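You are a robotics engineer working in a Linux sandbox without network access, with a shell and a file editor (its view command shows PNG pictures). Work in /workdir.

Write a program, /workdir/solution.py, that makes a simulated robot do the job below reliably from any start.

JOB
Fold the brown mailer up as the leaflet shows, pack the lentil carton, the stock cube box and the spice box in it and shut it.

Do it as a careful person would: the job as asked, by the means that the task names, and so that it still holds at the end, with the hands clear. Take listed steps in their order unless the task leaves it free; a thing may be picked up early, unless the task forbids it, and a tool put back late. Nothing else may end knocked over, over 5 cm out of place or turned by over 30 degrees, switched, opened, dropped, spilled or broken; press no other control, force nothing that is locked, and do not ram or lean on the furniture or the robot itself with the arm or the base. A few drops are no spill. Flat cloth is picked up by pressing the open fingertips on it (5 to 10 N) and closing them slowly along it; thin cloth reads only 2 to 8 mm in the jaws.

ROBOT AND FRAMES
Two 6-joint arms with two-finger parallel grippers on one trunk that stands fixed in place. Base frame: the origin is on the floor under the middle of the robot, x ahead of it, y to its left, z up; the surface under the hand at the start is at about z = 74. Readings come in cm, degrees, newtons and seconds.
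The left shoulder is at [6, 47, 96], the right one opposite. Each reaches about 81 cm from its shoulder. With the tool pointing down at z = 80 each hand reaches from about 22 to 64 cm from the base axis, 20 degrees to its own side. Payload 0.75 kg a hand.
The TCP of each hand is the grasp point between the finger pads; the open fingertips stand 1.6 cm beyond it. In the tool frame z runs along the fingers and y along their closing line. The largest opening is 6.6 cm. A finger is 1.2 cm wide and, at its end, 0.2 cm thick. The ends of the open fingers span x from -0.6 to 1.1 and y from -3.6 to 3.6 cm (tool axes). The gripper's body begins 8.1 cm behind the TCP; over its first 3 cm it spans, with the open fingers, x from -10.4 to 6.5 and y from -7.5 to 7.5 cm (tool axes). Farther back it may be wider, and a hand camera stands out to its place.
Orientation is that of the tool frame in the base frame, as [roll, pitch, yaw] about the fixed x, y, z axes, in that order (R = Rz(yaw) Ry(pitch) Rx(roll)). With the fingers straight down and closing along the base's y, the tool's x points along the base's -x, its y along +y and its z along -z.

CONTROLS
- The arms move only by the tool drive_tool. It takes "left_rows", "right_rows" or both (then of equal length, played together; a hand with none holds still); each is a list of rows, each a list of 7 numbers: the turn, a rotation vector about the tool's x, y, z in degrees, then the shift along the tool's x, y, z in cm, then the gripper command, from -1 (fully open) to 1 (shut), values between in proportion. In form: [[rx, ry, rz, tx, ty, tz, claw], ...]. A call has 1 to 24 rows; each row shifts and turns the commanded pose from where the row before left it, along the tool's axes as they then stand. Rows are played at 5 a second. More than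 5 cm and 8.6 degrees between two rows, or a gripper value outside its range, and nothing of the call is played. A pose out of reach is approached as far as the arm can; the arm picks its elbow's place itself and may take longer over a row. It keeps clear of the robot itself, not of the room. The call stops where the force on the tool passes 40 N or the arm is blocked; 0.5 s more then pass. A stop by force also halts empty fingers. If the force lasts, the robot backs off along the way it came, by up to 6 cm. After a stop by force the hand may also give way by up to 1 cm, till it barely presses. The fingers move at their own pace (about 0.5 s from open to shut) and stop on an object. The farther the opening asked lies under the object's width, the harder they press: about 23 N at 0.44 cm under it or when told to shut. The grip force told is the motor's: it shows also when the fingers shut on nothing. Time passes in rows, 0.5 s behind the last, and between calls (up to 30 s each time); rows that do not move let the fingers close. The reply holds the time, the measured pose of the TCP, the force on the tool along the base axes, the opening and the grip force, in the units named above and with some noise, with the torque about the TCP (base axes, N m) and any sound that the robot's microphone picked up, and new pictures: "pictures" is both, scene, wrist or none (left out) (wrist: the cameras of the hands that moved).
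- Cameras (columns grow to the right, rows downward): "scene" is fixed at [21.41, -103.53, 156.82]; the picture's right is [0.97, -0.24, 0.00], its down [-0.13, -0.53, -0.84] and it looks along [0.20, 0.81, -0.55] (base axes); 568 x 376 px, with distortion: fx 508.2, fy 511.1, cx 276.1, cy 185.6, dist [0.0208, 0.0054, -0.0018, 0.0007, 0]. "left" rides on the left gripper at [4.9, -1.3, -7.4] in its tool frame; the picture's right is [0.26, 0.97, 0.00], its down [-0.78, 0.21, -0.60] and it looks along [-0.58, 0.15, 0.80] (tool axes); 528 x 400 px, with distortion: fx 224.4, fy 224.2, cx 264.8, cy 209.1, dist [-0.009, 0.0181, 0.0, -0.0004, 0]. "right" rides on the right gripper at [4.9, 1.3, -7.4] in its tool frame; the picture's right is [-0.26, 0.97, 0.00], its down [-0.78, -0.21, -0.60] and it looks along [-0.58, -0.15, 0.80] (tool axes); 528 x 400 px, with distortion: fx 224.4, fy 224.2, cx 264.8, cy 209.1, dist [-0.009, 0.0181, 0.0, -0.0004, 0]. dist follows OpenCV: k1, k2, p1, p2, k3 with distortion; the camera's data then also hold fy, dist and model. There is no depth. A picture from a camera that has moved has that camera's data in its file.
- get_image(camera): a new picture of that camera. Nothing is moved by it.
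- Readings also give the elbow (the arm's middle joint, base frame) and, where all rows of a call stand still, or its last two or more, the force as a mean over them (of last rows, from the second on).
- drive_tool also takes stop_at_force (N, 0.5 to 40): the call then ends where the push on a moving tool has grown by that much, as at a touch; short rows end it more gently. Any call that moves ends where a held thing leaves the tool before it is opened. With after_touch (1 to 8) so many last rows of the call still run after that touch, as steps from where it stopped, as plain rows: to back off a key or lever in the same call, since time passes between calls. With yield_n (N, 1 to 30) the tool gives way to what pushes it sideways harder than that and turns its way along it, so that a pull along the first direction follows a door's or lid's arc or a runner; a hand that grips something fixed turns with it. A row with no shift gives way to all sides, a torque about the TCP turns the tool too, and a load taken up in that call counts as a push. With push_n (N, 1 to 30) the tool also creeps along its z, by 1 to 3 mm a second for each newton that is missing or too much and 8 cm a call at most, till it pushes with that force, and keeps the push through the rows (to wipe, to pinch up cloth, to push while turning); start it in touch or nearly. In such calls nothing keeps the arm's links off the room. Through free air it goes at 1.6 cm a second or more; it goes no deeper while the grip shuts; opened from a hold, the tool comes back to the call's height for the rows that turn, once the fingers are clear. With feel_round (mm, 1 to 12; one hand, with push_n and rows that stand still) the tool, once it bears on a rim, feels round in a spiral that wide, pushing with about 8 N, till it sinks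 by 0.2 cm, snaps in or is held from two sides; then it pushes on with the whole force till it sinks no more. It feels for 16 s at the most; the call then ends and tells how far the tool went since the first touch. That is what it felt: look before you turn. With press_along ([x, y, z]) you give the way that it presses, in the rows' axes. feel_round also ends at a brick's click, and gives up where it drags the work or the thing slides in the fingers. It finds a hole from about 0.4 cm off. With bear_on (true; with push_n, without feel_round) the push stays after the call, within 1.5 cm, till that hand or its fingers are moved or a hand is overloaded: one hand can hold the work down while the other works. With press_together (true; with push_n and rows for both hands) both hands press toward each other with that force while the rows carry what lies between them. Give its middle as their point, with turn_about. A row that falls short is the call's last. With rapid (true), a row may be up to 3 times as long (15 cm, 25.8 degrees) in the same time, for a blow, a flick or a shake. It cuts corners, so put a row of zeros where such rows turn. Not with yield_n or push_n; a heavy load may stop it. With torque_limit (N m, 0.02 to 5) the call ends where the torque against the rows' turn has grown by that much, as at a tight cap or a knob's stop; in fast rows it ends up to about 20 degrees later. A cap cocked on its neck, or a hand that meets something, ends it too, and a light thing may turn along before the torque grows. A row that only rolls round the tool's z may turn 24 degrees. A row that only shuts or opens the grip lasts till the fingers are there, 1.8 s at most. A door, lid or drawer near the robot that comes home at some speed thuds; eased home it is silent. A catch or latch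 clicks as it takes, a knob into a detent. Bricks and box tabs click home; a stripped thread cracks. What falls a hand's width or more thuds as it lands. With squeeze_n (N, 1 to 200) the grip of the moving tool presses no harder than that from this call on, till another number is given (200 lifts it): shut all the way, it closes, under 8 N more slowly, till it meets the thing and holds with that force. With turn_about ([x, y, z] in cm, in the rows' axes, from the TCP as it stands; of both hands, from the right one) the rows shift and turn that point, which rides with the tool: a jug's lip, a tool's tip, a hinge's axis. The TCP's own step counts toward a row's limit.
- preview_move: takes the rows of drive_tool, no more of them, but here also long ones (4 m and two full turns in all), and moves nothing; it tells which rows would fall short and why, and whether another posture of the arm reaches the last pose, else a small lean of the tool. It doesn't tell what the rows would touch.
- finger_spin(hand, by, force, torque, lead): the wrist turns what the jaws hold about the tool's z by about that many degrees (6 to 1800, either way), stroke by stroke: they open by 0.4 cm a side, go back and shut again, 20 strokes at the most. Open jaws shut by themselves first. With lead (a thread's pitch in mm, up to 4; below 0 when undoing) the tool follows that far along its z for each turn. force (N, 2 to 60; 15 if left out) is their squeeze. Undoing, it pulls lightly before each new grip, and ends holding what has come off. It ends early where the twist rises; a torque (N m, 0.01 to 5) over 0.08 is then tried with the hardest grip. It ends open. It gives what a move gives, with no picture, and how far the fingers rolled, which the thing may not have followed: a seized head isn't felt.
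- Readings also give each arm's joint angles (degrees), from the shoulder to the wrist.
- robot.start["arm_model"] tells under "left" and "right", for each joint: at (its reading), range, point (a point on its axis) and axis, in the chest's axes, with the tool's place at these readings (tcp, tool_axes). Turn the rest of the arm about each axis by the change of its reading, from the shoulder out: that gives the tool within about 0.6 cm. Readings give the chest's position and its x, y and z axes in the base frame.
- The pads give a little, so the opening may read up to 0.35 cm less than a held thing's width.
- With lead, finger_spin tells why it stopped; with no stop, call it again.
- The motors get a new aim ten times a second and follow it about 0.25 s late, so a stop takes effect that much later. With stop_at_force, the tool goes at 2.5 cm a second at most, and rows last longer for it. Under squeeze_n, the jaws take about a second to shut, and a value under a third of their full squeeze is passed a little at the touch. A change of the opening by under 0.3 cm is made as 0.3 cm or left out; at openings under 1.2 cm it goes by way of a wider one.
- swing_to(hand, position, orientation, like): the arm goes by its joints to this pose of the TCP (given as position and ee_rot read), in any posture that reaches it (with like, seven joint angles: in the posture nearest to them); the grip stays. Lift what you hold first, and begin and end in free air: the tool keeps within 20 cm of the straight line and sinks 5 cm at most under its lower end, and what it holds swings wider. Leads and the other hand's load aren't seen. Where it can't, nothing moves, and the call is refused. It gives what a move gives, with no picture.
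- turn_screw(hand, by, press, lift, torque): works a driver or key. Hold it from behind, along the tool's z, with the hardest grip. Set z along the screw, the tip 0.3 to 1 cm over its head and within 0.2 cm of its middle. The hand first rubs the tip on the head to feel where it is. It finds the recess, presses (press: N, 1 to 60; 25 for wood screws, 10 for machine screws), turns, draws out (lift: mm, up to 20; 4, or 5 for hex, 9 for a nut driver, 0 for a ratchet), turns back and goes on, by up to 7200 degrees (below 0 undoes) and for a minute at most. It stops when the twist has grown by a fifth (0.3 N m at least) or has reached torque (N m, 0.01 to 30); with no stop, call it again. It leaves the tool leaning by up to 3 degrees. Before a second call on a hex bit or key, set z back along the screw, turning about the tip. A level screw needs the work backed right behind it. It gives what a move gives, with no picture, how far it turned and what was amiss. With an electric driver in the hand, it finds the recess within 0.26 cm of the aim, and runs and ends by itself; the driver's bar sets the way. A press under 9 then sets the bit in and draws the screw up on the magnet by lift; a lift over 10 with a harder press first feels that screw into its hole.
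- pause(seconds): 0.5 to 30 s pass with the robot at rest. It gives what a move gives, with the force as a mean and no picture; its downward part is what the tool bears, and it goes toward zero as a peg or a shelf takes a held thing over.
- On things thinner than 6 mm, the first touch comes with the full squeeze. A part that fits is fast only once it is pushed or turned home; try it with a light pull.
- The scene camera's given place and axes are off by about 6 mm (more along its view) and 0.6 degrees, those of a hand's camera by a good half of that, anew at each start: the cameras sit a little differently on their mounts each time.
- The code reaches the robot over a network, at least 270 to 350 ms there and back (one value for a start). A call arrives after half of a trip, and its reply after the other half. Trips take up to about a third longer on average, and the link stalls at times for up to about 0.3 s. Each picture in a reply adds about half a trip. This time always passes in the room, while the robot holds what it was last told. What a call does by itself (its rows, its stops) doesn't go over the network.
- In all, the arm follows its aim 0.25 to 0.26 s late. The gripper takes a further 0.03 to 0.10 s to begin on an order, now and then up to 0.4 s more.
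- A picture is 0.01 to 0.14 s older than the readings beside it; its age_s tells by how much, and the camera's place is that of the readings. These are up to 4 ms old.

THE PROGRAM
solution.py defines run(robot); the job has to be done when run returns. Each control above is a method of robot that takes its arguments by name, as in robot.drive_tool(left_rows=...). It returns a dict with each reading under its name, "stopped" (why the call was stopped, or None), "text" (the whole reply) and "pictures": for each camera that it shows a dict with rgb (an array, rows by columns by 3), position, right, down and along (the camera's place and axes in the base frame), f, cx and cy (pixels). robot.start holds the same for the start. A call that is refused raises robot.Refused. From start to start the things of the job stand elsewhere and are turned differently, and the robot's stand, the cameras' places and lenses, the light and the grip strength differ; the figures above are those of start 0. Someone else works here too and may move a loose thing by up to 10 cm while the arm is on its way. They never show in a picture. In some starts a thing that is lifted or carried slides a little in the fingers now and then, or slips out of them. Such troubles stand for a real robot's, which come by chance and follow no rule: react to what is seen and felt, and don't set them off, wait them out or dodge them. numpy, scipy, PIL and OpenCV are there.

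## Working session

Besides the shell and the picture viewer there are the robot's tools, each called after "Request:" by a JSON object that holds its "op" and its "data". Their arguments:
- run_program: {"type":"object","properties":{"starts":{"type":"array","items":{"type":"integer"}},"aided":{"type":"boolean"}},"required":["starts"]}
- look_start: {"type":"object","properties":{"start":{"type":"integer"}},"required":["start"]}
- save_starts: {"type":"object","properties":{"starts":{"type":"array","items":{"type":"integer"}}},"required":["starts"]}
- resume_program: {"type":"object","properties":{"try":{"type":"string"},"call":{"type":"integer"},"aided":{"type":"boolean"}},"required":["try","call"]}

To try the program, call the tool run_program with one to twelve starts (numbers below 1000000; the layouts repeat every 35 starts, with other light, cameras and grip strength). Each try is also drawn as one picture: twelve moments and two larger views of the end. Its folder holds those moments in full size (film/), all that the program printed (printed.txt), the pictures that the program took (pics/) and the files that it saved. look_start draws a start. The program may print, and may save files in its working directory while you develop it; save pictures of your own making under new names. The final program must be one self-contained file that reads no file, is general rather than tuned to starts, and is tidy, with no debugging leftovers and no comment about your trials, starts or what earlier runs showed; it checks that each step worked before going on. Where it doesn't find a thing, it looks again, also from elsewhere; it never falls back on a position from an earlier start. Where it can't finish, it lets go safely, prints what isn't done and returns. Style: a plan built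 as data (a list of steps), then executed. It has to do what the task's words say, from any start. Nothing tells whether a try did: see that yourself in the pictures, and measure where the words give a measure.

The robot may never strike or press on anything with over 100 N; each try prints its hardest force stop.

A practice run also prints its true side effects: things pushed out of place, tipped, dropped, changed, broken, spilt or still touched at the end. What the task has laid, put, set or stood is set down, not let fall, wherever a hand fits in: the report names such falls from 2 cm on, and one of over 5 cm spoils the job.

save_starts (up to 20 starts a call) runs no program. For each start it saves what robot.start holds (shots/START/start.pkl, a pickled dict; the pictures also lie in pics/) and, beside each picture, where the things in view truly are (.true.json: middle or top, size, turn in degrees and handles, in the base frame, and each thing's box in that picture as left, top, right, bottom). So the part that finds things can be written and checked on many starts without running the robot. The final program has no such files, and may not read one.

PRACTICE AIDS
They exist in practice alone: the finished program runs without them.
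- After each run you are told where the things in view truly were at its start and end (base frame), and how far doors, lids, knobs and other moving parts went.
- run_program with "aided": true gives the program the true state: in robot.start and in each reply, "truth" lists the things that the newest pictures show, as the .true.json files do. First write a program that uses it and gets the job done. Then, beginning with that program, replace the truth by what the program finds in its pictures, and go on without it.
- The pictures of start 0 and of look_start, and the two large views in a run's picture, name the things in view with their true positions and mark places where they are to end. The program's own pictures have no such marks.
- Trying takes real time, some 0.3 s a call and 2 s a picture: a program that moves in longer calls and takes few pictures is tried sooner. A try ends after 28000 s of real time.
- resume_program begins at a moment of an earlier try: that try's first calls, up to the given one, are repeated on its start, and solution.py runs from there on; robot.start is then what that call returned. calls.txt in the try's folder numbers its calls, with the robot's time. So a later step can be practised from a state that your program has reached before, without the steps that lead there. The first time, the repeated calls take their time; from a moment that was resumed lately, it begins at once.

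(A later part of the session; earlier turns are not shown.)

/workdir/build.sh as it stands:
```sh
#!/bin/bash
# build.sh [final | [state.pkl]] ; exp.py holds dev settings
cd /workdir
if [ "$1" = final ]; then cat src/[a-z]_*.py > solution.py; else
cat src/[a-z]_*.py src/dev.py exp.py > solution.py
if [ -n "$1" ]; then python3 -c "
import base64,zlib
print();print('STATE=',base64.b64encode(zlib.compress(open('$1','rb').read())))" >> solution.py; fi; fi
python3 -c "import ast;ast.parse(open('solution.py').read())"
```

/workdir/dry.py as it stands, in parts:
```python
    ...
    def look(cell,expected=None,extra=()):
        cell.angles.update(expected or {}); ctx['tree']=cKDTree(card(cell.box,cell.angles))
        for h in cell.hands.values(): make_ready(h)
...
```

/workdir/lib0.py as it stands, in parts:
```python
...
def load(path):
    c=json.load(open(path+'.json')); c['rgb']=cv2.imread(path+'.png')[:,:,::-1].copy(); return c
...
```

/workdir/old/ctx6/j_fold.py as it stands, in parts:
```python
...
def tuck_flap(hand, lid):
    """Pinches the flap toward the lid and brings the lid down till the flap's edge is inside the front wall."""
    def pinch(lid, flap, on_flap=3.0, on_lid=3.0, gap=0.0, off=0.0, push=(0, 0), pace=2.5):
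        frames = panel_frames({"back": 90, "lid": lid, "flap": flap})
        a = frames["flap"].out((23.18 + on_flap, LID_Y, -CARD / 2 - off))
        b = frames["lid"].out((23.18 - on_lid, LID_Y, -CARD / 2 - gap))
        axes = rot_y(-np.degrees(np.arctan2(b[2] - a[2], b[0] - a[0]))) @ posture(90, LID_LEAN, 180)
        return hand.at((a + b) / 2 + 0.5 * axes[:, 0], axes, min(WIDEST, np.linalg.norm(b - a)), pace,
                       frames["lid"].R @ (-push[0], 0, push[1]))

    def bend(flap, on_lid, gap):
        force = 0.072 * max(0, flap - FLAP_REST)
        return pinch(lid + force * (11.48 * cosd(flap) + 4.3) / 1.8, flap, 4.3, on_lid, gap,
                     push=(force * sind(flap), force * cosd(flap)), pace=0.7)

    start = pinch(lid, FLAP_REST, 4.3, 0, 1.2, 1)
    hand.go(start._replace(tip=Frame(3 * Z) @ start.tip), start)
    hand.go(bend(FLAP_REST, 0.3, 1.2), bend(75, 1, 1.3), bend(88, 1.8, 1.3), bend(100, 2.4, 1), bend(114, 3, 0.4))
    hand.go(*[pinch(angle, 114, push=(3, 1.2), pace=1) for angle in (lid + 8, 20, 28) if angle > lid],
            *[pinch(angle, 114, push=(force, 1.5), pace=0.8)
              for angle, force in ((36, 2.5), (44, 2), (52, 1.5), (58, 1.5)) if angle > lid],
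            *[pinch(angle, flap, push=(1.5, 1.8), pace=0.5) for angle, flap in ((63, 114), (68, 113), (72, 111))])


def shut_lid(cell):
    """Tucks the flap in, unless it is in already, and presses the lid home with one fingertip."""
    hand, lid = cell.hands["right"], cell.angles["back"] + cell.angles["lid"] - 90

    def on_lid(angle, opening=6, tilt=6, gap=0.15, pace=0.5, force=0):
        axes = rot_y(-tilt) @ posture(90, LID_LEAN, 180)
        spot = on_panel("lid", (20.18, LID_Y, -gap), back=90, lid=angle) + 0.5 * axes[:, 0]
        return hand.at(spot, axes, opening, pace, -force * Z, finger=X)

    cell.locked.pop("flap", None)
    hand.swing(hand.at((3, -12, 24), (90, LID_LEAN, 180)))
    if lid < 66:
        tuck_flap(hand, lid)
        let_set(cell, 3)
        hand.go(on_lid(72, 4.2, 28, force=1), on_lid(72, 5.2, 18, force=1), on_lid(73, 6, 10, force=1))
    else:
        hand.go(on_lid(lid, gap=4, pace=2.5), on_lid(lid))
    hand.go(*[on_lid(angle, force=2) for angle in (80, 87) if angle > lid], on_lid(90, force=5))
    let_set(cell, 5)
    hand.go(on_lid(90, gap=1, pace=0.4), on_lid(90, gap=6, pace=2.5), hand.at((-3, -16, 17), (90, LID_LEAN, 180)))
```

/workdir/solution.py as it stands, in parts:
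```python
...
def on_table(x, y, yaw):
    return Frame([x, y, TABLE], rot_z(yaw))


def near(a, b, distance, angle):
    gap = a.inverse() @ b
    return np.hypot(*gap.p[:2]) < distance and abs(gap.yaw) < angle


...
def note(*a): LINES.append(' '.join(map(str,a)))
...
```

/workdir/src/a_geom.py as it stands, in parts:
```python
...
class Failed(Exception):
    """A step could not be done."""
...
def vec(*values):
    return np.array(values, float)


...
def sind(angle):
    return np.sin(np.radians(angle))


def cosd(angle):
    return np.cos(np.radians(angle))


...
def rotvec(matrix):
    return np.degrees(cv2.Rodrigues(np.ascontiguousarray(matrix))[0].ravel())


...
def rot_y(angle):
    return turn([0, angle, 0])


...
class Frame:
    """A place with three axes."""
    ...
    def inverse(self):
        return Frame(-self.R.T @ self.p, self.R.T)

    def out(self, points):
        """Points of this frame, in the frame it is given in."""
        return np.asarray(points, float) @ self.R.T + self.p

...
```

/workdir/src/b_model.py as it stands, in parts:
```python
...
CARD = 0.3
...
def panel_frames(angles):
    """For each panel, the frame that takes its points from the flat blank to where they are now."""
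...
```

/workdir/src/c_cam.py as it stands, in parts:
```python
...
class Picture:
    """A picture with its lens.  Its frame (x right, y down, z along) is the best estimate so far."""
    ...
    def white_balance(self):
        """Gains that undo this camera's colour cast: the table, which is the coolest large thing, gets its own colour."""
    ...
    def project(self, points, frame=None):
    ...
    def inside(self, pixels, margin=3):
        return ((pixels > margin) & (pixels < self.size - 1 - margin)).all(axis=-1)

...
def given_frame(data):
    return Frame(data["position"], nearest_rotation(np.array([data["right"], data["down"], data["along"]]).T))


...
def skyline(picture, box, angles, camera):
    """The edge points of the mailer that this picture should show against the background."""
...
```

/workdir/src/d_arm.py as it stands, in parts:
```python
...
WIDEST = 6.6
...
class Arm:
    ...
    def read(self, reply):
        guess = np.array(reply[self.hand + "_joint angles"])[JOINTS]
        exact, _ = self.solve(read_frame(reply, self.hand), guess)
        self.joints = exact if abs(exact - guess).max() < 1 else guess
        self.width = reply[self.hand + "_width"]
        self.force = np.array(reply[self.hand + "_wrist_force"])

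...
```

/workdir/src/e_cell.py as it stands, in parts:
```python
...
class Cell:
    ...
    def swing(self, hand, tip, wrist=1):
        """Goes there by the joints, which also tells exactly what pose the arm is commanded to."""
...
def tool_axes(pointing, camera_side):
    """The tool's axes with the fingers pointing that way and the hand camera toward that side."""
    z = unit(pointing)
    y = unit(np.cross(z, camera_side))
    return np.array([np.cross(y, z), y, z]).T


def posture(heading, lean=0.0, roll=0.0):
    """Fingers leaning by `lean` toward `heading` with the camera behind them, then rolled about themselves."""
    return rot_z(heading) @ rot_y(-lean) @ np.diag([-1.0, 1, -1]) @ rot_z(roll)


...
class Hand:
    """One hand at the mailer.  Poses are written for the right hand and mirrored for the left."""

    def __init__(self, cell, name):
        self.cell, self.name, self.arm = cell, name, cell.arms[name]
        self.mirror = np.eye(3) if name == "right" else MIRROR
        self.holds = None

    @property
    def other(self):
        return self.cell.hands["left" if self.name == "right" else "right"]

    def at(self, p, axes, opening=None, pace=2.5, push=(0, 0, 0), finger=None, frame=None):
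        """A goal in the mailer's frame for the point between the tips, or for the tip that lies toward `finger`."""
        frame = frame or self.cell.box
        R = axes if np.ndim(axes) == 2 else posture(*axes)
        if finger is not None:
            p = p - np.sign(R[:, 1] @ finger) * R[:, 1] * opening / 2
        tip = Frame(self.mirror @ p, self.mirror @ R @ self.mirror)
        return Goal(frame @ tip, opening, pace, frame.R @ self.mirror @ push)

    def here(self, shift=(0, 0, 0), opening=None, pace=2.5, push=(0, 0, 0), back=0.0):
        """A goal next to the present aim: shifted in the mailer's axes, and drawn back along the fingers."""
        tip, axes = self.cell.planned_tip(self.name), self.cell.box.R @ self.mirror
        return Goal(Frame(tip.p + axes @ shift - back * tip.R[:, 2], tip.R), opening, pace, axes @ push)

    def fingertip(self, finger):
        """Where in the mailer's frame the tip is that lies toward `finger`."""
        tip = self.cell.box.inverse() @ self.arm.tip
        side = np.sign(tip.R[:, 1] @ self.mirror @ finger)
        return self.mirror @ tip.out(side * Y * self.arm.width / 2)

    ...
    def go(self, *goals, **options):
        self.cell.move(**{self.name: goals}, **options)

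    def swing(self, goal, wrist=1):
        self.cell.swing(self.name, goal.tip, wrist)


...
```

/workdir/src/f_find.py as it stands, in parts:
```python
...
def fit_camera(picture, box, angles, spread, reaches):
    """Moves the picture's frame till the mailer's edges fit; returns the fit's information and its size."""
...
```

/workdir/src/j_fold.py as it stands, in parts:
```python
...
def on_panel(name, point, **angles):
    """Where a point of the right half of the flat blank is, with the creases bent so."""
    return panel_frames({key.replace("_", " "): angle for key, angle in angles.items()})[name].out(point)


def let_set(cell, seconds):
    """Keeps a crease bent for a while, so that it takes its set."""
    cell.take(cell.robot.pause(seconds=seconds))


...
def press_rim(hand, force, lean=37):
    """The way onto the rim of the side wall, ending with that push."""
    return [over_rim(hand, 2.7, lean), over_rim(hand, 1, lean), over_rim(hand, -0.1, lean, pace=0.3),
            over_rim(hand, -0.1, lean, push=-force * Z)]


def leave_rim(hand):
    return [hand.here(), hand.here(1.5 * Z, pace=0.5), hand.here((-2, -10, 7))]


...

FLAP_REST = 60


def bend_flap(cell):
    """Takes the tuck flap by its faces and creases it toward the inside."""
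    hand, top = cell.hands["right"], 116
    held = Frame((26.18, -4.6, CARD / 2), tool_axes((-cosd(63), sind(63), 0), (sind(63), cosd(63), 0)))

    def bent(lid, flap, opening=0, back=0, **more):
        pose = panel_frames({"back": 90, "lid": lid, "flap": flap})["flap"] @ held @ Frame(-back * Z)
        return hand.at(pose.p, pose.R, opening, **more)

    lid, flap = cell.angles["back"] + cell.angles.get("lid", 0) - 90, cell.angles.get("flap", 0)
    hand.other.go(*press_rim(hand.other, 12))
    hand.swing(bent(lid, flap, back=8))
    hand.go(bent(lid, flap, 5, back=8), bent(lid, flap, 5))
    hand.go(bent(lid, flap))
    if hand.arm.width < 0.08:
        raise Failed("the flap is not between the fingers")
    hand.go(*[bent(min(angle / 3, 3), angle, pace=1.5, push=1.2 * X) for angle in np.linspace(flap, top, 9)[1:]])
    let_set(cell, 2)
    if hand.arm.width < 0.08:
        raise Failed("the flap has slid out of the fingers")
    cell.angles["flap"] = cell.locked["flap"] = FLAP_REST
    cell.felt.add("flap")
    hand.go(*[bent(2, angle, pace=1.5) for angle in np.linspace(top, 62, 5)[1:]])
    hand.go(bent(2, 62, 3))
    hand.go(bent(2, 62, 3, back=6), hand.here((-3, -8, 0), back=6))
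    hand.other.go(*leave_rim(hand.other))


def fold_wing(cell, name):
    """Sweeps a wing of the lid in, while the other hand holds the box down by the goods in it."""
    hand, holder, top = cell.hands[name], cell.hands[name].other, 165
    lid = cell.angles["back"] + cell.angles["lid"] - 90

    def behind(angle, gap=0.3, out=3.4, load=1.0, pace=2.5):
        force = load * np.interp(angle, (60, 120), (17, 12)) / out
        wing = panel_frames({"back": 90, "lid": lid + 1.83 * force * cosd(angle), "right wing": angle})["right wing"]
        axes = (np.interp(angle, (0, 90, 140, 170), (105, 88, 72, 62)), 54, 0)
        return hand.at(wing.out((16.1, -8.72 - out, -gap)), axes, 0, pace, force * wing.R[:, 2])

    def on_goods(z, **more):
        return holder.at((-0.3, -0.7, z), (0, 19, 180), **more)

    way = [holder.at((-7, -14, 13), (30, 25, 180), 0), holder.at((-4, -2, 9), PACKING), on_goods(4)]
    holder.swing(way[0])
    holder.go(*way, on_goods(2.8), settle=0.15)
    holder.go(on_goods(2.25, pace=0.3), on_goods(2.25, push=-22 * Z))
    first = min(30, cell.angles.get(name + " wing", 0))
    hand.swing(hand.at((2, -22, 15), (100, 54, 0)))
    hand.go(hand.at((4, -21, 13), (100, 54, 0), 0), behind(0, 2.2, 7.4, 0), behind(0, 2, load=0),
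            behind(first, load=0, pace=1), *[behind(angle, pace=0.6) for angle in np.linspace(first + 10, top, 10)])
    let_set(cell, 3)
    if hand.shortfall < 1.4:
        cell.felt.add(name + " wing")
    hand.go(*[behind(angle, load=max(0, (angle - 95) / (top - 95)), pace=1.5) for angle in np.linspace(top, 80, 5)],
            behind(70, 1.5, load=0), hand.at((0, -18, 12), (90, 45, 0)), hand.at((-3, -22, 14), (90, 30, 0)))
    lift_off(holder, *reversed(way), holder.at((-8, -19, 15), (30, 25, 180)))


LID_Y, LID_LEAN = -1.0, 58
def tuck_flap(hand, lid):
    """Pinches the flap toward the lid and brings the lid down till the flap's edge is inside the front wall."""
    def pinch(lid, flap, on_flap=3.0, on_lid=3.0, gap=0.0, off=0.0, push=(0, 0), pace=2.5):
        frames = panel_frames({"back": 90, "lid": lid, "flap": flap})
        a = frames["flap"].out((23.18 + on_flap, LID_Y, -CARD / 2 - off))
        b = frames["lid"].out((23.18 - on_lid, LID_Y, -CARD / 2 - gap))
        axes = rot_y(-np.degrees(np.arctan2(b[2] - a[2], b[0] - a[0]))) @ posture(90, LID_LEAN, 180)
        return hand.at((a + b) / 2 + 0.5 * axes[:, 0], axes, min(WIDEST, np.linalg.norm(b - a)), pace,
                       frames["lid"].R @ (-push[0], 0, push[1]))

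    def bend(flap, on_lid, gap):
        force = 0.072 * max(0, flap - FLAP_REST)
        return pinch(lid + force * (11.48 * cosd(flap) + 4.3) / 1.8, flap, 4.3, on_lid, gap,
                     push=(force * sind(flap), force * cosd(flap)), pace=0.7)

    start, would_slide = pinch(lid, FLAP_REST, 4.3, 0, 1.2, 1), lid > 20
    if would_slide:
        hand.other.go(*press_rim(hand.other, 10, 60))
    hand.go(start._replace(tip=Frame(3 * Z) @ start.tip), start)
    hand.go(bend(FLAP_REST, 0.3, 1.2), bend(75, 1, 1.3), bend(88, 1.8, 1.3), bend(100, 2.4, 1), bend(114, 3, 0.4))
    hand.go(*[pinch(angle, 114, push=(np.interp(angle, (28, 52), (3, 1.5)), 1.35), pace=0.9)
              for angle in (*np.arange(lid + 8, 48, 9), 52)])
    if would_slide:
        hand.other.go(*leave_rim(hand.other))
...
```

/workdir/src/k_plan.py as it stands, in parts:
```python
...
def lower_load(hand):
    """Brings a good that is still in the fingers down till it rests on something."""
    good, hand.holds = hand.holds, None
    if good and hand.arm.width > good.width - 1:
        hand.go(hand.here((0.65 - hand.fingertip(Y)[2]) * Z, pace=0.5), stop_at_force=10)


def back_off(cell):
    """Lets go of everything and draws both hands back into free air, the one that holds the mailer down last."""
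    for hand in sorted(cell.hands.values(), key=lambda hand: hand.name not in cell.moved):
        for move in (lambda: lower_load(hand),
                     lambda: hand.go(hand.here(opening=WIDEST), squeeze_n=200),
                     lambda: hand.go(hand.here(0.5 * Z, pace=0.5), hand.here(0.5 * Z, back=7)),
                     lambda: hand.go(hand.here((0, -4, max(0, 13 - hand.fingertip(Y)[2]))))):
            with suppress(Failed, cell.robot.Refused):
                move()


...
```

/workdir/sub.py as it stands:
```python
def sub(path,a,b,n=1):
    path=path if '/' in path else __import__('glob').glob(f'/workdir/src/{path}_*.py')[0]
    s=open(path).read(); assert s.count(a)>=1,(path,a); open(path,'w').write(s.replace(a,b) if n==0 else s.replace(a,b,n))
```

```bash
cd /workdir && cat > e1.py <<'EOF'
from sub import sub
s=open('src/j_fold.py').read()
a=s.index('FLAP_REST = 60'); b=s.index('def fold_wing')
s=s[:a]+'''FLAP_REST = 60


def lid_angle(cell):
    """How far the lid has come down from upright."""
    return cell.angles["back"] + cell.angles.get("lid", 0) - 90


def on_flap(hand, lid, flap, opening=0, back=0, **more):
    """A goal for the fingers on both faces of the tuck flap."""
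    held = Frame((26.18, -4.6, CARD / 2), tool_axes((-cosd(63), sind(63), 0), (sind(63), cosd(63), 0)))
    pose = panel_frames({"back": 90, "lid": lid, "flap": flap})["flap"] @ held @ Frame(-back * Z)
    return hand.at(pose.p, pose.R, opening, **more)


def take_flap(hand, lid, flap):
    hand.swing(on_flap(hand, lid, flap, back=8))
    hand.go(on_flap(hand, lid, flap, 5, back=8), on_flap(hand, lid, flap, 5))
    hand.go(on_flap(hand, lid, flap))
    if hand.arm.width < 0.08:
        raise Failed("the flap is not between the fingers")


def leave_flap(hand, lid, flap):
    hand.go(on_flap(hand, lid, flap, 3))
    hand.go(on_flap(hand, lid, flap, 3, back=6), hand.here((-3, -8, 0), back=6))


def bend_flap(cell):
    """Takes the tuck flap by its faces and creases it toward the inside."""
    hand, flap, top = cell.hands["right"], cell.angles.get("flap", 0), 116
    hand.other.go(*press_rim(hand.other, 12))
    take_flap(hand, lid_angle(cell), flap)
    hand.go(*[on_flap(hand, min(angle / 3, 3), angle, pace=1.5, push=1.2 * X)
              for angle in np.linspace(flap, top, 9)[1:]])
    let_set(cell, 2)
    if hand.arm.width < 0.08:
        raise Failed("the flap has slid out of the fingers")
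    cell.angles["flap"] = cell.locked["flap"] = FLAP_REST
    cell.felt.add("flap")
    hand.go(*[on_flap(hand, 2, angle, pace=1.5) for angle in np.linspace(top, 62, 5)[1:]])
    leave_flap(hand, 2, 62)
    hand.other.go(*leave_rim(hand.other))


'''+s[b:]
s=s.replace('''    hand, holder, top = cell.hands[name], cell.hands[name].other, 165
    lid = cell.angles["back"] + cell.angles["lid"] - 90
''','''    hand, holder, lid, top = cell.hands[name], cell.hands[name].other, lid_angle(cell), 165
''')
a=s.index('    start, would_slide =');
s=s[:a]+'''    start = pinch(lid, FLAP_REST, 4.3, 0, 1.2, 1)
    hand.go(start._replace(tip=Frame(3 * Z) @ start.tip), start)
    hand.go(bend(FLAP_REST, 0.3, 1.2), bend(75, 1, 1.3), bend(88, 1.8, 1.3), bend(100, 2.4, 1), bend(114, 3, 0.4))
    hand.go(*[pinch(angle, 114, push=(3.5, 1.35), pace=0.9) for angle in (*np.arange(lid + 8, 48, 9), 52)])
    for flap in (122, 131, 140):
        hand.go(*[pinch(angle, flap, push=(push, 1.8), pace=0.5)
                  for angle, push in ((54, 3.5), (58, 3.5), (63, 3), (68, 2), (72, 1.5))])
        if hand.shortfall < 0.65:
            return
        hand.go(pinch(55, flap, push=(3.5, 1.8), pace=0.5))
    raise Failed("the flap's edge does not go inside the front wall")


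def reopen_lid(cell):
    """Takes a lid that is half down back up by its flap, since only from there can the flap be pinched in."""
    hand, lid = cell.hands["right"], lid_angle(cell)
    hand.other.go(*press_rim(hand.other, 14, LID_LEAN))
    take_flap(hand, lid, cell.angles["flap"])
    hand.go(*[on_flap(hand, angle, FLAP_REST, pace=1.5) for angle in np.linspace(lid, -20, 9)[1:]])
    let_set(cell, 5)
    hand.go(*[on_flap(hand, angle, FLAP_REST, pace=1.5) for angle in (-10, 0, 10)])
    leave_flap(hand, 10, FLAP_REST)
    hand.other.go(*leave_rim(hand.other))
    look(cell, {"lid": 15, "flap": FLAP_REST})


def shut_lid(cell):
    """Tucks the flap in, unless it is in already, and presses the lid home with one fingertip."""
    def on_lid(angle, opening=6, tilt=6, gap=0.15, pace=0.5, force=0):
        axes = rot_y(-tilt) @ posture(90, LID_LEAN, 180)
        spot = on_panel("lid", (20.18, LID_Y, -gap), back=90, lid=angle) + 0.5 * axes[:, 0]
        return hand.at(spot, axes, opening, pace, -force * Z, finger=X)

    cell.locked.pop("flap", None)
    if 32 < lid_angle(cell) < 66:
        reopen_lid(cell)
    hand, lid = cell.hands["right"], lid_angle(cell)
    hand.swing(hand.at((3, -12, 24), (90, LID_LEAN, 180)))
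    if lid < 66:
        hand.other.go(*press_rim(hand.other, 14, LID_LEAN))
        tuck_flap(hand, lid)
        hand.other.go(*leave_rim(hand.other))
        hand.go(on_lid(72, 4.2, 28, force=1), on_lid(72, 5.2, 18, force=1), on_lid(73, 6, 10, force=1))
    else:
        hand.go(on_lid(lid, gap=4, pace=2.5), on_lid(lid))
    hand.go(*[on_lid(angle, force=2) for angle in (80, 87) if angle > lid], on_lid(90, force=5))
    let_set(cell, 5)
    hand.go(on_lid(90, gap=1, pace=0.4), on_lid(90, gap=6, pace=2.5), hand.at((-3, -16, 17), (90, LID_LEAN, 180)))
'''
open('src/j_fold.py','w').write(s)
sub('k','''    for hand in sorted(cell.hands.values(), key=lambda hand: hand.name not in cell.moved):
        for move in (lambda: lower_load(hand),
                     lambda: hand.go(hand.here(opening=WIDEST), squeeze_n=200),
                     lambda: hand.go(hand.here(0.5 * Z, pace=0.5), hand.here(0.5 * Z, back=7)),
                     lambda: hand.go(hand.here((0, -4, max(0, 13 - hand.fingertip(Y)[2]))))):
''','''    for hand in sorted(cell.hands.values(), key=lambda hand: hand.name not in cell.moved):
        if hand.is_clear:
            continue
        for move in (lambda: lower_load(hand),
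                     lambda: hand.go(hand.here(opening=WIDEST), squeeze_n=200),
                     lambda: hand.go(hand.here(0.5 * Z, pace=0.5), hand.here(0.5 * Z, back=7)),
                     lambda: hand.go(hand.here((0, -4, max(0, 13 - hand.fingertip(Y)[2]))))):
''')
sub('e','''    @property
    def shortfall''','''    @property
    def is_clear(self):
        """Whether the hand is empty and well away from the table and the mailer."""
        _, y, z = self.fingertip(Y)
        return not self.holds and z > 10 and y < -18

    @property
    def shortfall''')
EOF
python3 e1.py && grep -n "cell.box = \|self.box = " src/*.py && python3 dry.py 14 | tail -12; sed -n 1,200p src/f_find.py
```

```text
src/e_cell.py:27:        self.box = None
src/f_find.py:86:    errors, cell.scene, cell.box = unpack(x)
src/i_goods.py:201:            cell.box = box
src/j_fold.py:67:    cell.box = target
src/j_fold.py:267:    cell.box = on_table(*place)
14 10 slide the blank outward  l.rail-card:0.1[1399] l.wrist-card:0.1[1399] l.stalk-card:0.1[1401] r.rail-card:0.1[1401] r.stalk-card:0.3[1399] r.wrist-card:0.6[1399]
14 11 raise the front wall  r.cam-card:0.3[1468] r.stalk-card:0.3[1468]
14 12 fold the right ears in  r.stalk-card:0.5[1488] r.rail-card:0.5[1488]
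14 13 fold the left ears in  l.stalk-card:0.3[1488] l.rail-card:0.4[1488]
14 15 roll the left side in  l.rail-lenti:0.7[1549] l.stalk-card:0.3[1563] hands:0.8[1563]
14 17 roll the right side in  r.stalk-card:0.2[1563]
14 22 make room between them False r.finger-lenti:0.0[1300] r.finger-stock:0.0[1300] hands:2.2[1300]
14 23 pack the spice box  r.finger-lenti:0.0[1177] r.finger-stock:0.0[1177]
14 26 fold the left wing in  r.finger-spice:0.0[1666] hands:2.4[1669]
14 27 fold the right wing in  l.finger-lenti:0.2[1666] l.finger-spice:0.0[1666] hands:2.4[1669]
14 28 set the box straight  card-lenti:0.1[] card-stock:0.1[] card-spice:0.1[]
14 29 shut the lid  r.rail-card:0.1[1742] r.cam-card:0.3[1700]

# ---------------------------------------------------------------- finding the blank, and calibrating on it

def top_view(picture, z, step):
    """The pixels of a grid on a level plane, with which of them the picture shows."""
    x, y = np.meshgrid(np.arange(5, 80, step), np.arange(-50, 50, step), indexing="ij")
    grid = np.stack([x, y, np.full_like(x, z)], axis=-1)
    pixels = picture.project(grid)
    return grid, pixels, picture.inside(pixels) & (picture.sample(picture.free, pixels) > 0.99)


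def find_blank(pictures):
    """The place of the flat blank that best matches the brown in these pictures, and how well it does."""
    step, evidence = 0.5, 0
    for picture in pictures:
        grid, pixels, shown = top_view(picture, TABLE + CARD, step)
        brown = (picture.sample(picture.warmth, pixels) - picture.cool) / (picture.warm - picture.cool)
        brown[(abs(picture.sample(picture.green, pixels)) > 0.09) | (brown > 2.2)] = 0
        evidence = evidence + shown * np.clip(2 * brown - 1, -1, 1)
    evidence = np.pad(np.clip(evidence, -1, 1), 64).astype(np.float32)
    x, y = np.meshgrid(*[np.arange(-64, 65) * step] * 2, indexing="ij")
    best = (-1, None)
    for yaw in np.arange(-60, 61, 2.0):
        flat = np.stack([x, y, 0 * x], axis=-1) @ rot_z(yaw)
        card = np.any([in_panel(name, flat) for name in PANELS], axis=0).astype(np.uint8)
        rim = cv2.dilate(card, np.ones((9, 9), np.uint8)) - card
        match = cv2.matchTemplate(evidence, card.astype(np.float32) - rim, cv2.TM_CCORR) / (card.sum() + rim.sum())
        index = np.unravel_index(match.argmax(), match.shape)
        if match[index] > best[0]:
            best = (match[index], on_table(*grid[index][:2], yaw))
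    return best[1], best[0]


def fit_camera(picture, box, angles, spread, reaches):
    """Moves the picture's frame till the mailer's edges fit; returns the fit's information and its size."""
    start, change = picture.frame, np.zeros(6)
    for reach in reaches:
        _, flat, seen, normal, _ = measure_skyline(picture, box, angles, reach, picture.frame)
        points = box.out(flat)

        def gaps(x):
            return ((picture.project(points, start.nudged(x)) - seen) * normal).sum(axis=1)
        for _ in range(3):
            weight = 1 / (1 + (gaps(change) / (0.25 * reach)) ** 2)
            change, information = least_squares(lambda x: np.r_[gaps(x) * weight, x / spread], change, 1)
        picture.frame = start.nudged(change)
    return information, int((abs(gaps(change)) < 0.7).sum())


def add_view(cell, picture, rough):
    """Keeps a picture of the flat blank for the calibration, if enough of its outline fits."""
    spread = vec(0.8, 0.8, 0.8, 2.5, 2.5, 2.5) if rough else vec(0.4, 0.4, 0.4, 1, 1, 1)
    information, count = fit_camera(picture, cell.box, {}, spread, (24, 16, 10, 6, 3, 3) if rough else (10, 6, 3, 3))
    if count >= 50:
        floor = np.diag(vec(0.05, 0.05, 0.05, 0.15, 0.15, 0.15) ** 2) * (1 if picture.hand else 0.05)
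        weight = np.linalg.cholesky(np.linalg.inv(np.linalg.inv(information) + floor)).T
        cell.views.append((picture.hand, picture.joints, cell.box.inverse() @ picture.frame, weight))
    return count >= 50


def calibrate(cell):
    """Fits both arms' errors, the scene camera and the blank's place to all views of the flat blank."""
    scene = given_frame(cell.robot.start["pictures"]["scene"])
    spread = np.r_[np.tile([1.0, 1.0, 1.2, 2.5, 2.0, 2.5, 0.3, 0.3, 0.3, 0.06, 0.06, 0.12], 2),
                   [0.5, 0.5, 0.8, 0.4, 0.4, 0.4], [20, 20, 40]]
    start = cell.box

    def unpack(x):
        return {"left": x[:12], "right": x[12:24]}, scene.nudged(x[24:30]), start.nudged([*x[30:32], 0, 0, 0, x[32]])

    def misfits(x):
        errors, scene_frame, box = unpack(x)
        result = []
        for hand, joints, seen, weight in cell.views:
            arm = cell.arms.get(hand)
            camera = arm.true_tool(joints, errors[hand]) @ arm.mount if hand else scene_frame
            gap = (box @ seen).inverse() @ camera
            result.append(weight @ np.r_[gap.p, rotvec(gap.R)])
        return np.array(result)

    x, trust = np.zeros(33), np.ones((len(cell.views), 1))
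    for _ in range(4):
        x, _ = least_squares(lambda x: np.r_[(misfits(x) * trust).ravel(), x / spread], x, 1)
        sizes = np.linalg.norm(misfits(x), axis=1, keepdims=True)
        trust = 1 / np.sqrt(1 + (sizes / 6) ** 2)
    errors, cell.scene, cell.box = unpack(x)
    for hand, arm in cell.arms.items():
        arm.errors = errors[hand]
    return sizes.ravel()


LOOKOUTS = [((-2, -17, 19), (50, -5, 0)), ((0, -15, 9), (90, 0, 0)), ((-1, -12, 9), (90, 35, 70)),
            ((-4, -8, 9), (10, 20, 0)), ((2, -10, 9), (70, 35, -60))]


def survey(cell):
    """Finds the blank and learns each arm's errors from several views of it."""
    cell.views = []
    for hand, arm in cell.arms.items():
        arm.mount, share = fit_mount(cell.picture(hand), arm.mount, arm.width)
        if share < 0.5:
            raise Failed(f"the {hand} camera does not show its fingers")
    pictures = [cell.picture(camera) for camera in ("scene", *HANDS)]
    cell.box, _ = find_blank(pictures)
    for picture in pictures:
        add_view(cell, picture, True)
    calibrate(cell)
    for hand, arm in cell.arms.items():
        cell.swing(hand, arm.tip)
    for number, (p, angles) in enumerate(LOOKOUTS):
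        centre = on_table(min(cell.box.p[0], 34), cell.box.p[1] / 2, 0)
        both(cell, lambda hand: [hand.at(p, angles, WIDEST, 4, frame=centre)])
        for hand in HANDS:
            add_view(cell, cell.picture(hand), number < 2)
        calibrate(cell)
    both(cell, lambda hand: [hand.here((0, -6, 6))])


def is_surveyed(cell):
    """Whether the blank still lies where it did while the arms were calibrated on it."""
    before = cell.box
    look(cell)
    return near(before, cell.box, 0.5, 1.5)
```

```bash
cd /workdir && grep -h "gauge" runs/071_start*/dev.txt | cut -c1-200 | head -12; python3 - <<'EOF'
from sub import sub
sub('e','self.box = None','self.box = on_table(0, 0, 0)')
sub('f','    return near(before, cell.box, 0.5, 1.5)','    return len(cell.views) >= 9 and near(before, cell.box, 0.5, 1.5)')
sub('f','''    """Whether the blank still lies where it did while the arms were calibrated on it."""''','''    """Whether the arms were calibrated on enough views of the blank, and it still lies where it did then."""''')
EOF
cat > exp.py <<'EOF'
TRACE={'tuck_flap','shut_lid','reopen_lid','split'}
_show=show
def show(cell,tag,cams=()): _show(cell,tag,('scene',*[c for c in cams if c!='scene' and tag=='fail']))
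_tuck=tuck_flap; ONCE=[]
def tuck_flap(hand,lid):
    if ONCE or int(abs(hand.cell.robot.start['left_position'][0])*100)%3: return _tuck(hand,lid)
    ONCE.append(1); note('  FORCED')
    axes=rot_y(-28)@posture(90,LID_LEAN,180)
    hand.go(*[hand.at(on_panel("lid",(20.18,LID_Y,-g),back=90,lid=a)+0.5*axes[:,0],axes,0,1.2,finger=X) for a,g in ((0,6),(0,2),(15,.2),(30,.2),(45,.2),(60,.2),(72,.2))])
    raise Failed('forced')
EOF
./build.sh; grep -n "def tuck_flap\|def on_table" -A3 solution.py | head -20
```

```text
  look [33.3  0.3] -23.0 q[0.94] gauge [ 0.3 -0.1] -0.6 [1 2 1 1 1 1 2 2 2 1 2 1 1] err [-0. -0.] 0.0
  look [29.6 -3.1] 23.9 q[0.83] gauge [ 0.1 -0.4] -0.3 [4 2 1 3 1 1 2 3 2 3 3 2 1] err [0. 0.] -0.0
  look [32.5 -7.3] 28.1 q[0.92] gauge [-0.1  0.1] -0.0 [0 1 2 1 1 1 1 3 3 3 3 2 1] err [0. 0.] -0.0
  look [31.4 -2.6] -10.7 q[0.83] gauge [ 0.4 -0.2] -0.4 [1 1 2 1 2 1 1 2 2 2 2 1 1] err [-0.  0.] -0.0
  look [30.  -0.6] -3.4 q[0.91] gauge [ 0.  -0.3] -0.5 [4 2 1 0 2 3 3 1] err [0. 0.] -0.0
  look [34.9 -3.5] 8.9 q[0.95] gauge [0.3 0.1] -0.2 [1 1 2 1 1 1 1 2 3 2 3 1 1] err [0. 0.] -0.0
  look [33.8 -0.3] -7.8 q[0.93] gauge [0.1 0.2] 0.3 [2 3 2 1 1 1 2 1 2 2 3 1 2] err [0. 0.] 0.0
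  look [33.  -8.1] 20.9 q[0.92] gauge [ 0.2 -0. ] 0.4 [1 1 2 1 2 1 2 2 4 2 2 2] err [-0.  0.] -0.0
  look [35.  -2.3] 26.4 q[0.92] gauge [-0.1  0. ] 0.3 [1 1 1 2 2 1 1 2 2 2 2 2 1] err [0. 0.] -0.0
  look [34.6  3.7] -3.5 q[0.89] gauge [0. 0.] 0.5 [0 2 2 1 2 2 2 3 3 2 2 2 2] err [-0. -0.] -0.0
  look [30.  1.] 15.5 q[0.83] gauge [ 0.2 -0. ] -0.3 [1 2 2 1 1 2 2 1 2 1 2 1 1] err [0. 0.] -0.0
  look [34.6 -4.7] 8.2 q[0.94] gauge [ 0.2 -0.3] -0.5 [0 2 1 1 1 1 1 2 1 3 2 2 1] err [0. 0.] 0.0
105:def on_table(x, y, yaw):
106-    return Frame([x, y, TABLE], rot_z(yaw))
107-
108-
--
1682:def tuck_flap(hand, lid):
1683-    """Pinches the flap toward the lid and brings the lid down till the flap's edge is inside the front wall."""
1684-    def pinch(lid, flap, on_flap=3.0, on_lid=3.0, gap=0.0, off=0.0, push=(0, 0), pace=2.5):
1685-        frames = panel_frames({"back": 90, "lid": lid, "flap": flap})
--
2028:def tuck_flap(hand,lid):
2029-    if ONCE or int(abs(hand.cell.robot.start['left_position'][0])*100)%3: return _tuck(hand,lid)
2030-    ONCE.append(1); note('  FORCED')
2031-    axes=rot_y(-28)@posture(90,LID_LEAN,180)
```

```bash
cd /workdir && head -12 runs/071_start21/dev.txt | cut -c1-220; python3 - <<'EOF'
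import pickle,glob
class U(pickle.Unpickler):
    def persistent_load(s,p): return p[1]
for d in sorted(glob.glob('runs/0[67]?_start*')):
    try: n,f,c=U(open(d+'/state_1.pkl','rb')).load()
    except Exception as e: continue
    v=''.join((h or 's')[0] for h,*_ in c['views'])
    if len(v)<13: print(d,v)
EOF
cat src/c_cam.py
```

```text
0 find the blank #0
  try
  look [30.  -0.6] -3.4 q[0.91] gauge [ 0.  -0.3] -0.5 [4 2 1 0 2 3 3 1] err [0. 0.] -0.0
1 set the lentil carton aside #28
  try
  lenti s [46.  37.5] 64 s-0.11 err [6.7 4.4] 48
  lenti l [40.8 31.1] 16 s0.68 err [-0.2 -0.2] -1
  lenti l [40.9 31.1] 16 s0.80 err [-0.  -0.2] -1
  lenti l [40.9 31.2] 16 s0.83 err [ 0.  -0.2] -0
  lenti s [50.1 37. ] 5 s0.68 err [-0.1  0.2] -3
2 set the stock cube box aside #52
  try
runs/065_start5 sllrlrlrlrlr
runs/066_start34 srlrlrlrlrlr
runs/068_start34 srlrlrlrlrlr
runs/070_start18 srlrlrlrlrlr
runs/070_start34 srlrlrlrlrlr
runs/071_start21 srrlrrrr
runs/071_start24 slrlrlrlrlrr

# ---------------------------------------------------------------- pictures

TABLE_COLOUR = vec(0.96, 1, 1.02)


class Picture:
    """A picture with its lens.  Its frame (x right, y down, z along) is the best estimate so far."""

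    def __init__(self, data, frame, hand=None, joints=None, balance=1.0):
        self.rgb = (np.asarray(data["rgb"]) * balance).astype(np.float32)
        self.focal = vec(data["f"], data.get("fy", data["f"]))
        self.centre = vec(data["cx"], data["cy"])
        self.dist = np.array(data.get("dist", np.zeros(5)), float)
        self.frame, self.hand, self.joints = frame, hand, joints
        self.size = vec(self.rgb.shape[1], self.rgb.shape[0])
        self.grey = self.rgb.mean(axis=2)
        self.warmth = (self.rgb[..., 0] - self.rgb[..., 2]) / (self.grey + 15)
        self.green = (self.rgb[..., 1] - (self.rgb[..., 0] + self.rgb[..., 2]) / 2) / (self.grey + 15)
        hsv = cv2.cvtColor(cv2.GaussianBlur(self.rgb, (0, 0), 0.6), cv2.COLOR_RGB2HSV)
        self.hue, self.saturation = (hsv[..., 0] + 60) % 360 - 60, hsv[..., 1]
        red, green, blue = np.moveaxis(self.rgb, 2, 0)
        black = (red < 85) & (red - blue < 12 + 0.3 * self.grey) & (green - red < 8 + 0.1 * self.grey)
        robot = cv2.morphologyEx(black.astype(np.uint8), cv2.MORPH_OPEN, np.ones((6, 6), np.uint8))
        self.free = 1.0 - cv2.dilate(robot, np.ones((7, 7), np.uint8))
        self.cool, self.warm = self.table_and_card_warmth()
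        brown = np.clip(2 * (self.warmth - self.cool) / (self.warm - self.cool) - 1, -1, 1)
        self.brown = (brown * self.free * ((brown < 0) | (abs(self.hue - 36) < 12))).astype(np.float32)

    def work_area(self):
        """A sample of the bright pixels that look onto the middle of the table, as an index."""
        pixels = np.stack(np.meshgrid(np.arange(4, self.size[0], 5), np.arange(4, self.size[1], 5)), axis=-1)
        spots = self.on_level(pixels, TABLE)
        use = (abs(spots[..., 0] - 41) < 23) & (abs(spots[..., 1]) < 34) & (self.sample(self.grey, pixels) > 105)
        return tuple(pixels[use].astype(int).T[::-1])

    def white_balance(self):
        """Gains that undo this camera's colour cast: the table, which is the coolest large thing, gets its own colour."""
        area = self.work_area()
        if len(area[0]) < 100:
            return 1.0
        table = abs(self.warmth[area] - np.percentile(self.warmth[area], 15)) < 0.03
        colour = np.median(self.rgb[area][table], axis=0)
        return TABLE_COLOUR / colour * colour.mean() / TABLE_COLOUR.mean()

    def table_and_card_warmth(self):
        """The two colours that fill the work area, in the light of this picture."""
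        area = self.work_area()
        warmth = self.warmth[area]
        warmth, cool, warm = warmth[(abs(self.green[area]) < 0.07) & (abs(warmth - 0.12) < 0.35)], -0.04, 0.26
        for _ in range(4):
            low = warmth < cool + 0.14
            cool = np.median(warmth[low]) if low.sum() > 25 else cool
            warm = np.percentile(warmth[~low], 35) if (~low).sum() > 25 else cool + 0.3
        return cool, float(np.clip(warm, cool + 0.2, cool + 0.36))

    def on_level(self, pixels, z):
        rays = self.rays(pixels) @ self.frame.R.T
        return self.frame.p + rays * ((z - self.frame.p[2]) / np.minimum(rays[..., 2:], -1e-3))

    def project(self, points, frame=None):
        q = (frame or self.frame).into(points)
        xy = q[..., :2] / np.maximum(q[..., 2:], 0.5)
        xy = xy / np.maximum(1, np.linalg.norm(xy, axis=-1, keepdims=True) / 2.0)
        x, y = xy[..., 0], xy[..., 1]
        k1, k2, p1, p2, k3 = self.dist
        r2 = x * x + y * y
        radial = 1 + r2 * (k1 + r2 * (k2 + r2 * k3))
        bent = np.stack([x * radial + 2 * p1 * x * y + p2 * (r2 + 2 * x * x),
                         y * radial + 2 * p2 * x * y + p1 * (r2 + 2 * y * y)], axis=-1)
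        return bent * self.focal + self.centre

    def rays(self, pixels):
        """Unit directions through these pixels, in the camera's axes."""
        pixels = np.asarray(pixels, float)
        plain = ((pixels - self.centre) / self.focal).reshape(-1, 1, 2)
        xy = cv2.undistortPoints(plain, np.eye(3), self.dist).reshape(pixels.shape)
        return unit(np.concatenate([xy, np.ones_like(xy[..., :1])], axis=-1))

    def inside(self, pixels, margin=3):
        return ((pixels > margin) & (pixels < self.size - 1 - margin)).all(axis=-1)

    @staticmethod
    def sample(image, pixels):
        return map_coordinates(image, [pixels[..., 1], pixels[..., 0]], order=1, mode="nearest")

    def normals(self, points, tangents, outward, frame=None):
        """Pixels of edge points, and the unit normals of the edge there that point outward."""
        pixels = self.project(points, frame)
        along = self.project(points + 0.01 * tangents, frame) - pixels + 1e-9
        normal = unit(along[:, ::-1] * (1, -1))
        side = ((self.project(points + 0.01 * outward, frame) - pixels) * normal).sum(axis=1)
        return pixels, normal * np.where(side < 0, -1, 1)[:, None]


def given_frame(data):
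    return Frame(data["position"], nearest_rotation(np.array([data["right"], data["down"], data["along"]]).T))


def find_steps(profiles, offsets, width, allowed=None):
    """Where each profile falls most steeply (to a fraction of a sample), and by how much."""
    total = np.cumsum(np.pad(profiles, ((0, 0), (width + 1, width)), mode="edge"), axis=1)
    n = profiles.shape[1]
    fall = (total[:, width:width + n] - total[:, :n] - total[:, 2 * width + 1:] + total[:, width + 1:width + 1 + n]) / width
    score = fall * (1 - 0.35 * (offsets / offsets[-1]) ** 2)
    best = np.clip((score if allowed is None else np.where(allowed, score, -1e3)).argmax(axis=1), 1, n - 2)
    rows = np.arange(len(best))
    a, b, c = (fall[rows, best + k] for k in (-1, 0, 1))
    fraction = np.clip((a - c) / (2 * np.minimum(a - 2 * b + c, -1e-9)), -1, 1)
    peak = (b >= a) & (b >= c) & (True if allowed is None else allowed[rows, best])
    return offsets[best] + fraction * (offsets[1] - offsets[0]), np.where(peak, b, 0.0)


def finger_edges(opening):
    """Points on the outline of both fingers as a hand camera sees it, in the tool's frame."""
    points, tangents, outward = [], [], []
    for s in (-1, 1):
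        near, far, back, pad, middle = (vec(x, s * (opening / 2 + y), z) for x, y, z in (
            (0.892, 0.034, 1.737), (-0.094, -0.005, 1.643), (1.708, 1.663, -2.2), (-1.56, 0.383, -2.6),
            (0.3, 0.5, -0.5)))
        for a, b, shares in ((near, far, np.linspace(0.2, 0.8, 6)), (near, back, np.linspace(0.05, 0.95, 12)),
                             (far, pad, np.linspace(0.05, 0.95, 12))):
            for share in shares:
                points.append(a + share * (b - a))
                tangents.append(unit(b - a))
                outward.append(unit(points[-1] - middle))
    return np.array(points), np.array(tangents), np.array(outward)


def fit_mount(picture, mount, opening):
    """Where the camera truly sits on the hand, from the dark fingers in its picture."""
    points, tangents, outward = finger_edges(opening)
    spread = vec(0.3, 0.3, 0.35, 0.22, 0.22, 0.22)
    change = np.zeros(6)
    for reach in (32, 24, 14, 8, 4, 3):
        pixels, normal = picture.normals(points, tangents, outward, mount.nudged(change))
        offsets = np.arange(-reach, reach + 0.1, 0.5)
        grey = picture.sample(picture.grey, pixels[:, None] + offsets[:, None] * normal[:, None])
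        dark = np.roll(grey, 5, axis=1) < 80
        shift, fall = find_steps(-grey, offsets, 3, dark if reach > 4 else None)
        seen = pixels + shift[:, None] * normal
        weight = (fall > 25) / 0.4

        def gaps(x):
            return ((picture.project(points, mount.nudged(x)) - seen) * normal).sum(axis=1)
        for _ in range(3):
            robust = weight / np.sqrt(1 + (gaps(change) / (0.2 * reach)) ** 2)
            change, _ = least_squares(lambda x: np.r_[gaps(x) * robust, x / spread], change, 1)
    return mount.nudged(change), np.mean((weight > 0) & (abs(gaps(change)) < 1))


def skyline(picture, box, angles, camera):
    """The edge points of the mailer that this picture should show against the background."""
    frames = panel_frames(angles)
    eye = box.into(camera.p)
    names, flat, points, tangents, outward = [], [], [], [], []
    for name, frame in frames.items():
        edge, normal = EDGES[name]
        names += [name] * len(edge)
        tangent = np.cross(normal, [0, 0, 1])
        sight = unit(edge - frame.into(eye))
        across = unit(np.cross(sight, tangent))
        across *= np.where((across * normal).sum(axis=1) < 0, -1, 1)[:, None]
        facing = (sight * normal).sum(axis=1) < 0
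        lift = np.sign(across[:, 2]) * np.where(facing, 0.25, 1.0) * CARD / 2
        flat.append(edge + lift[:, None] * vec(0, 0, 1))
        points.append(frame.out(flat[-1]))
        tangents.append(tangent @ frame.R.T)
        outward.append(across @ frame.R.T)
    flat, points, tangents, outward = map(np.concatenate, (flat, points, tangents, outward))
    distance = np.linalg.norm(points - eye, axis=1)
    keep = picture.inside(picture.project(box.out(points), camera))
    for gap in (0.25, 0.6):
        keep &= np.isinf(first_hit(frames, eye, unit(points + gap * outward - eye))[0])
    keep &= abs(first_hit(frames, eye, unit(points - 0.3 * outward - eye))[0] - distance) < 3
    return np.array(names)[keep], flat[keep], points[keep], tangents[keep], outward[keep]


def measure_skyline(picture, box, angles, reach, camera):
    """Looks along the edge normals for the step from brown card to the cooler background.

    Returns the panel, flat place, pixel and normal of each edge point found, and how many were in clear view.
    """
    names, flat, points, tangents, outward = skyline(picture, box, angles, camera)
    if not len(names):
        return names, flat, np.zeros((0, 2)), np.zeros((0, 2)), 0
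    pixels, normal = picture.normals(box.out(points), tangents @ box.R.T, outward @ box.R.T, camera)
    offsets = np.arange(-reach - 1, reach + 1.1, 0.5)
    line = pixels[:, None] + offsets[:, None] * normal[:, None]
    warmth = picture.sample(picture.warmth, line)
    clear = (picture.sample(picture.free, line) > 0.99) & picture.inside(line)
    shift, fall = find_steps(np.clip(warmth, picture.cool, picture.warm), offsets, 4, clear)
    good = fall > 0.4 * (picture.warm - picture.cool)
    in_view = int(clear[:, len(offsets) // 2].sum())
    return names[good], flat[good], (pixels + shift[:, None] * normal)[good], normal[good], in_view
```

```bash
cd /workdir && cat > t30.py <<'EOF'
import glob,pickle,sys,numpy as np,cv2
G={'__name__':'sol'}; exec(''.join(open(f).read() for f in sorted(glob.glob('src/[a-z]_*.py'))),G); globals().update({k:v for k,v in G.items() if not k.startswith('__')})
np.set_printoptions(linewidth=200,suppress=True,precision=1)
L=[l for l in pickle.load(open(sys.argv[1]+'/log.pkl','rb')) if l['tag']=='0']
bal={}; ims=[]
box=Frame(*L[-1]['result'][:2])
for i,l in enumerate(L):
    d=dict(l['data']); d['rgb']=cv2.imdecode(d['rgb'],1); cam=l['cam']; hand=None if cam=='scene' else cam
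    if cam not in bal: bal[cam]=Picture(d,given_frame(d)).white_balance()
    s=f"{i} {cam} {l['by']}"
    for b in (1.0,bal[cam]):
        p=Picture(d,Frame(*l['frame']),hand,None,b); f0=p.frame
        rough=i<9
        spread = vec(0.8, 0.8, 0.8, 2.5, 2.5, 2.5) if rough else vec(0.4, 0.4, 0.4, 1, 1, 1)
        _,c=fit_camera(p,box,{},spread,(24, 16, 10, 6, 3, 3) if rough else (10, 6, 3, 3)); e=f0.inverse()@p.frame
        s+=f' | {c} {e.p} {rotvec(e.R)} cw {p.cool:.2f} {p.warm:.2f}'
    print(s)
    if cam=='left':
        im=np.ascontiguousarray(p.rgb.clip(0,255).astype(np.uint8))
        for fr,col in ((f0,(255,0,0)),(p.frame,(0,0,255))):
            for q in p.project(box.out(skyline(p,box,{},fr)[2]),fr): cv2.circle(im,tuple(q.round().astype(int)),1,col,-1)
        ims.append(im)
cv2.imwrite('v/a.png',np.vstack([np.hstack(ims[1:4]),np.hstack(ims[4:7])])[...,::-1])
EOF
python3 t30.py runs/071_start21
```

```text
0 left survey | 0 [0. 0. 0.] [0. 0. 0.] cw -0.04 0.16 | 55 [-0.6  0.5 -0.7] [-1.7 -1.9  2.5] cw -0.05 0.26
1 right survey | 190 [-0.7  0.8 -0.2] [ 1.   0.4 -2.5] cw -0.12 0.17 | 193 [-0.7  0.8 -0.2] [ 1.   0.4 -2.5] cw -0.06 0.24
2 scene survey | 206 [-0.5 -0.1 -0. ] [0.1 0.1 0.8] cw -0.07 0.27 | 205 [-0.5 -0.1 -0. ] [0.1 0.1 0.8] cw -0.06 0.28
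3 left survey | 0 [0. 0. 0.] [0. 0. 0.] cw -0.04 0.16 | 53 [-0.5  0.2 -0.2] [-1.6 -2.   2.9] cw -0.05 0.26
4 right survey | 182 [-0.6  0.7 -0. ] [ 1.1  0.5 -2.5] cw -0.12 0.17 | 181 [-0.6  0.7 -0. ] [ 1.1  0.5 -2.5] cw -0.06 0.24
5 left survey | 3 [-0.  0. -0.] [-0.2 -0.2 -0.1] cw -0.04 0.16 | 220 [-0.4  0.   0.1] [-2.1 -1.4  3.6] cw -0.06 0.23
6 right survey | 202 [-1.   0.2  0.3] [-0.1  0.2 -0.3] cw -0.12 0.16 | 203 [-1.1  0.2  0.3] [-0.1  0.2 -0.3] cw -0.06 0.23
7 left survey | 204 [-0.2  0.4  0.4] [-1.2 -1.   4.1] cw 0.15 0.44 | 197 [-0.2  0.4  0.4] [-1.2 -1.   4.1] cw -0.06 0.24
8 right survey | 200 [-0.6 -0.1  0.1] [-0.1  0.4 -0.1] cw -0.12 0.18 | 199 [-0.6 -0.1  0.1] [-0.1  0.4 -0.1] cw -0.06 0.24
9 left survey | 0 [0. 0. 0.] [0. 0. 0.] cw -0.04 0.17 | 164 [-0.2  0.  -0. ] [-0.2  0.4 -0.4] cw -0.06 0.25
10 right survey | 156 [-0.2  0.1 -0.1] [ 0.1  0.  -0. ] cw -0.12 0.17 | 155 [-0.2  0.1 -0.1] [ 0.1  0.  -0. ] cw -0.06 0.24
11 left survey | 0 [0. 0. 0.] [0. 0. 0.] cw -0.04 0.16 | 126 [-0.1  0.1 -0. ] [-0.2  0.4  0.1] cw -0.06 0.26
12 right survey | 130 [-0.   0.1  0. ] [-0.2  0.3 -0.8] cw -0.12 0.18 | 123 [-0.   0.2  0. ] [-0.2  0.3 -0.7] cw -0.06 0.25
13 left survey | 9 [-0. -0. -0.] [ 0.1 -0.1 -0.1] cw -0.04 0.32 | 145 [-0.1 -0.1 -0.1] [ 0.   0.4 -0.1] cw -0.05 0.23
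14 right survey | 142 [-0.1 -0.2 -0.1] [-0.3  0.2 -0.2] cw -0.12 0.17 | 143 [-0.1 -0.2 -0.2] [-0.3  0.2 -0.2] cw -0.06 0.23
15 scene look | 150 [-0.2  0.  -0.2] [0.  0.1 0.1] cw -0.07 0.25 | 150 [-0.2  0.  -0.2] [0.  0.1 0.1] cw -0.05 0.26
16 left look | 181 [-0.1  0.  -0. ] [-0.1  0.3 -0.2] cw 0.15 0.43 | 171 [-0.1 -0.  -0. ] [-0.1  0.3 -0.2] cw -0.06 0.23
17 right look | 167 [-0.1  0.1 -0. ] [-0.1  0.3 -0.2] cw -0.12 0.16 | 171 [-0.1  0.1 -0. ] [-0.1  0.3 -0.2] cw -0.06 0.23
```

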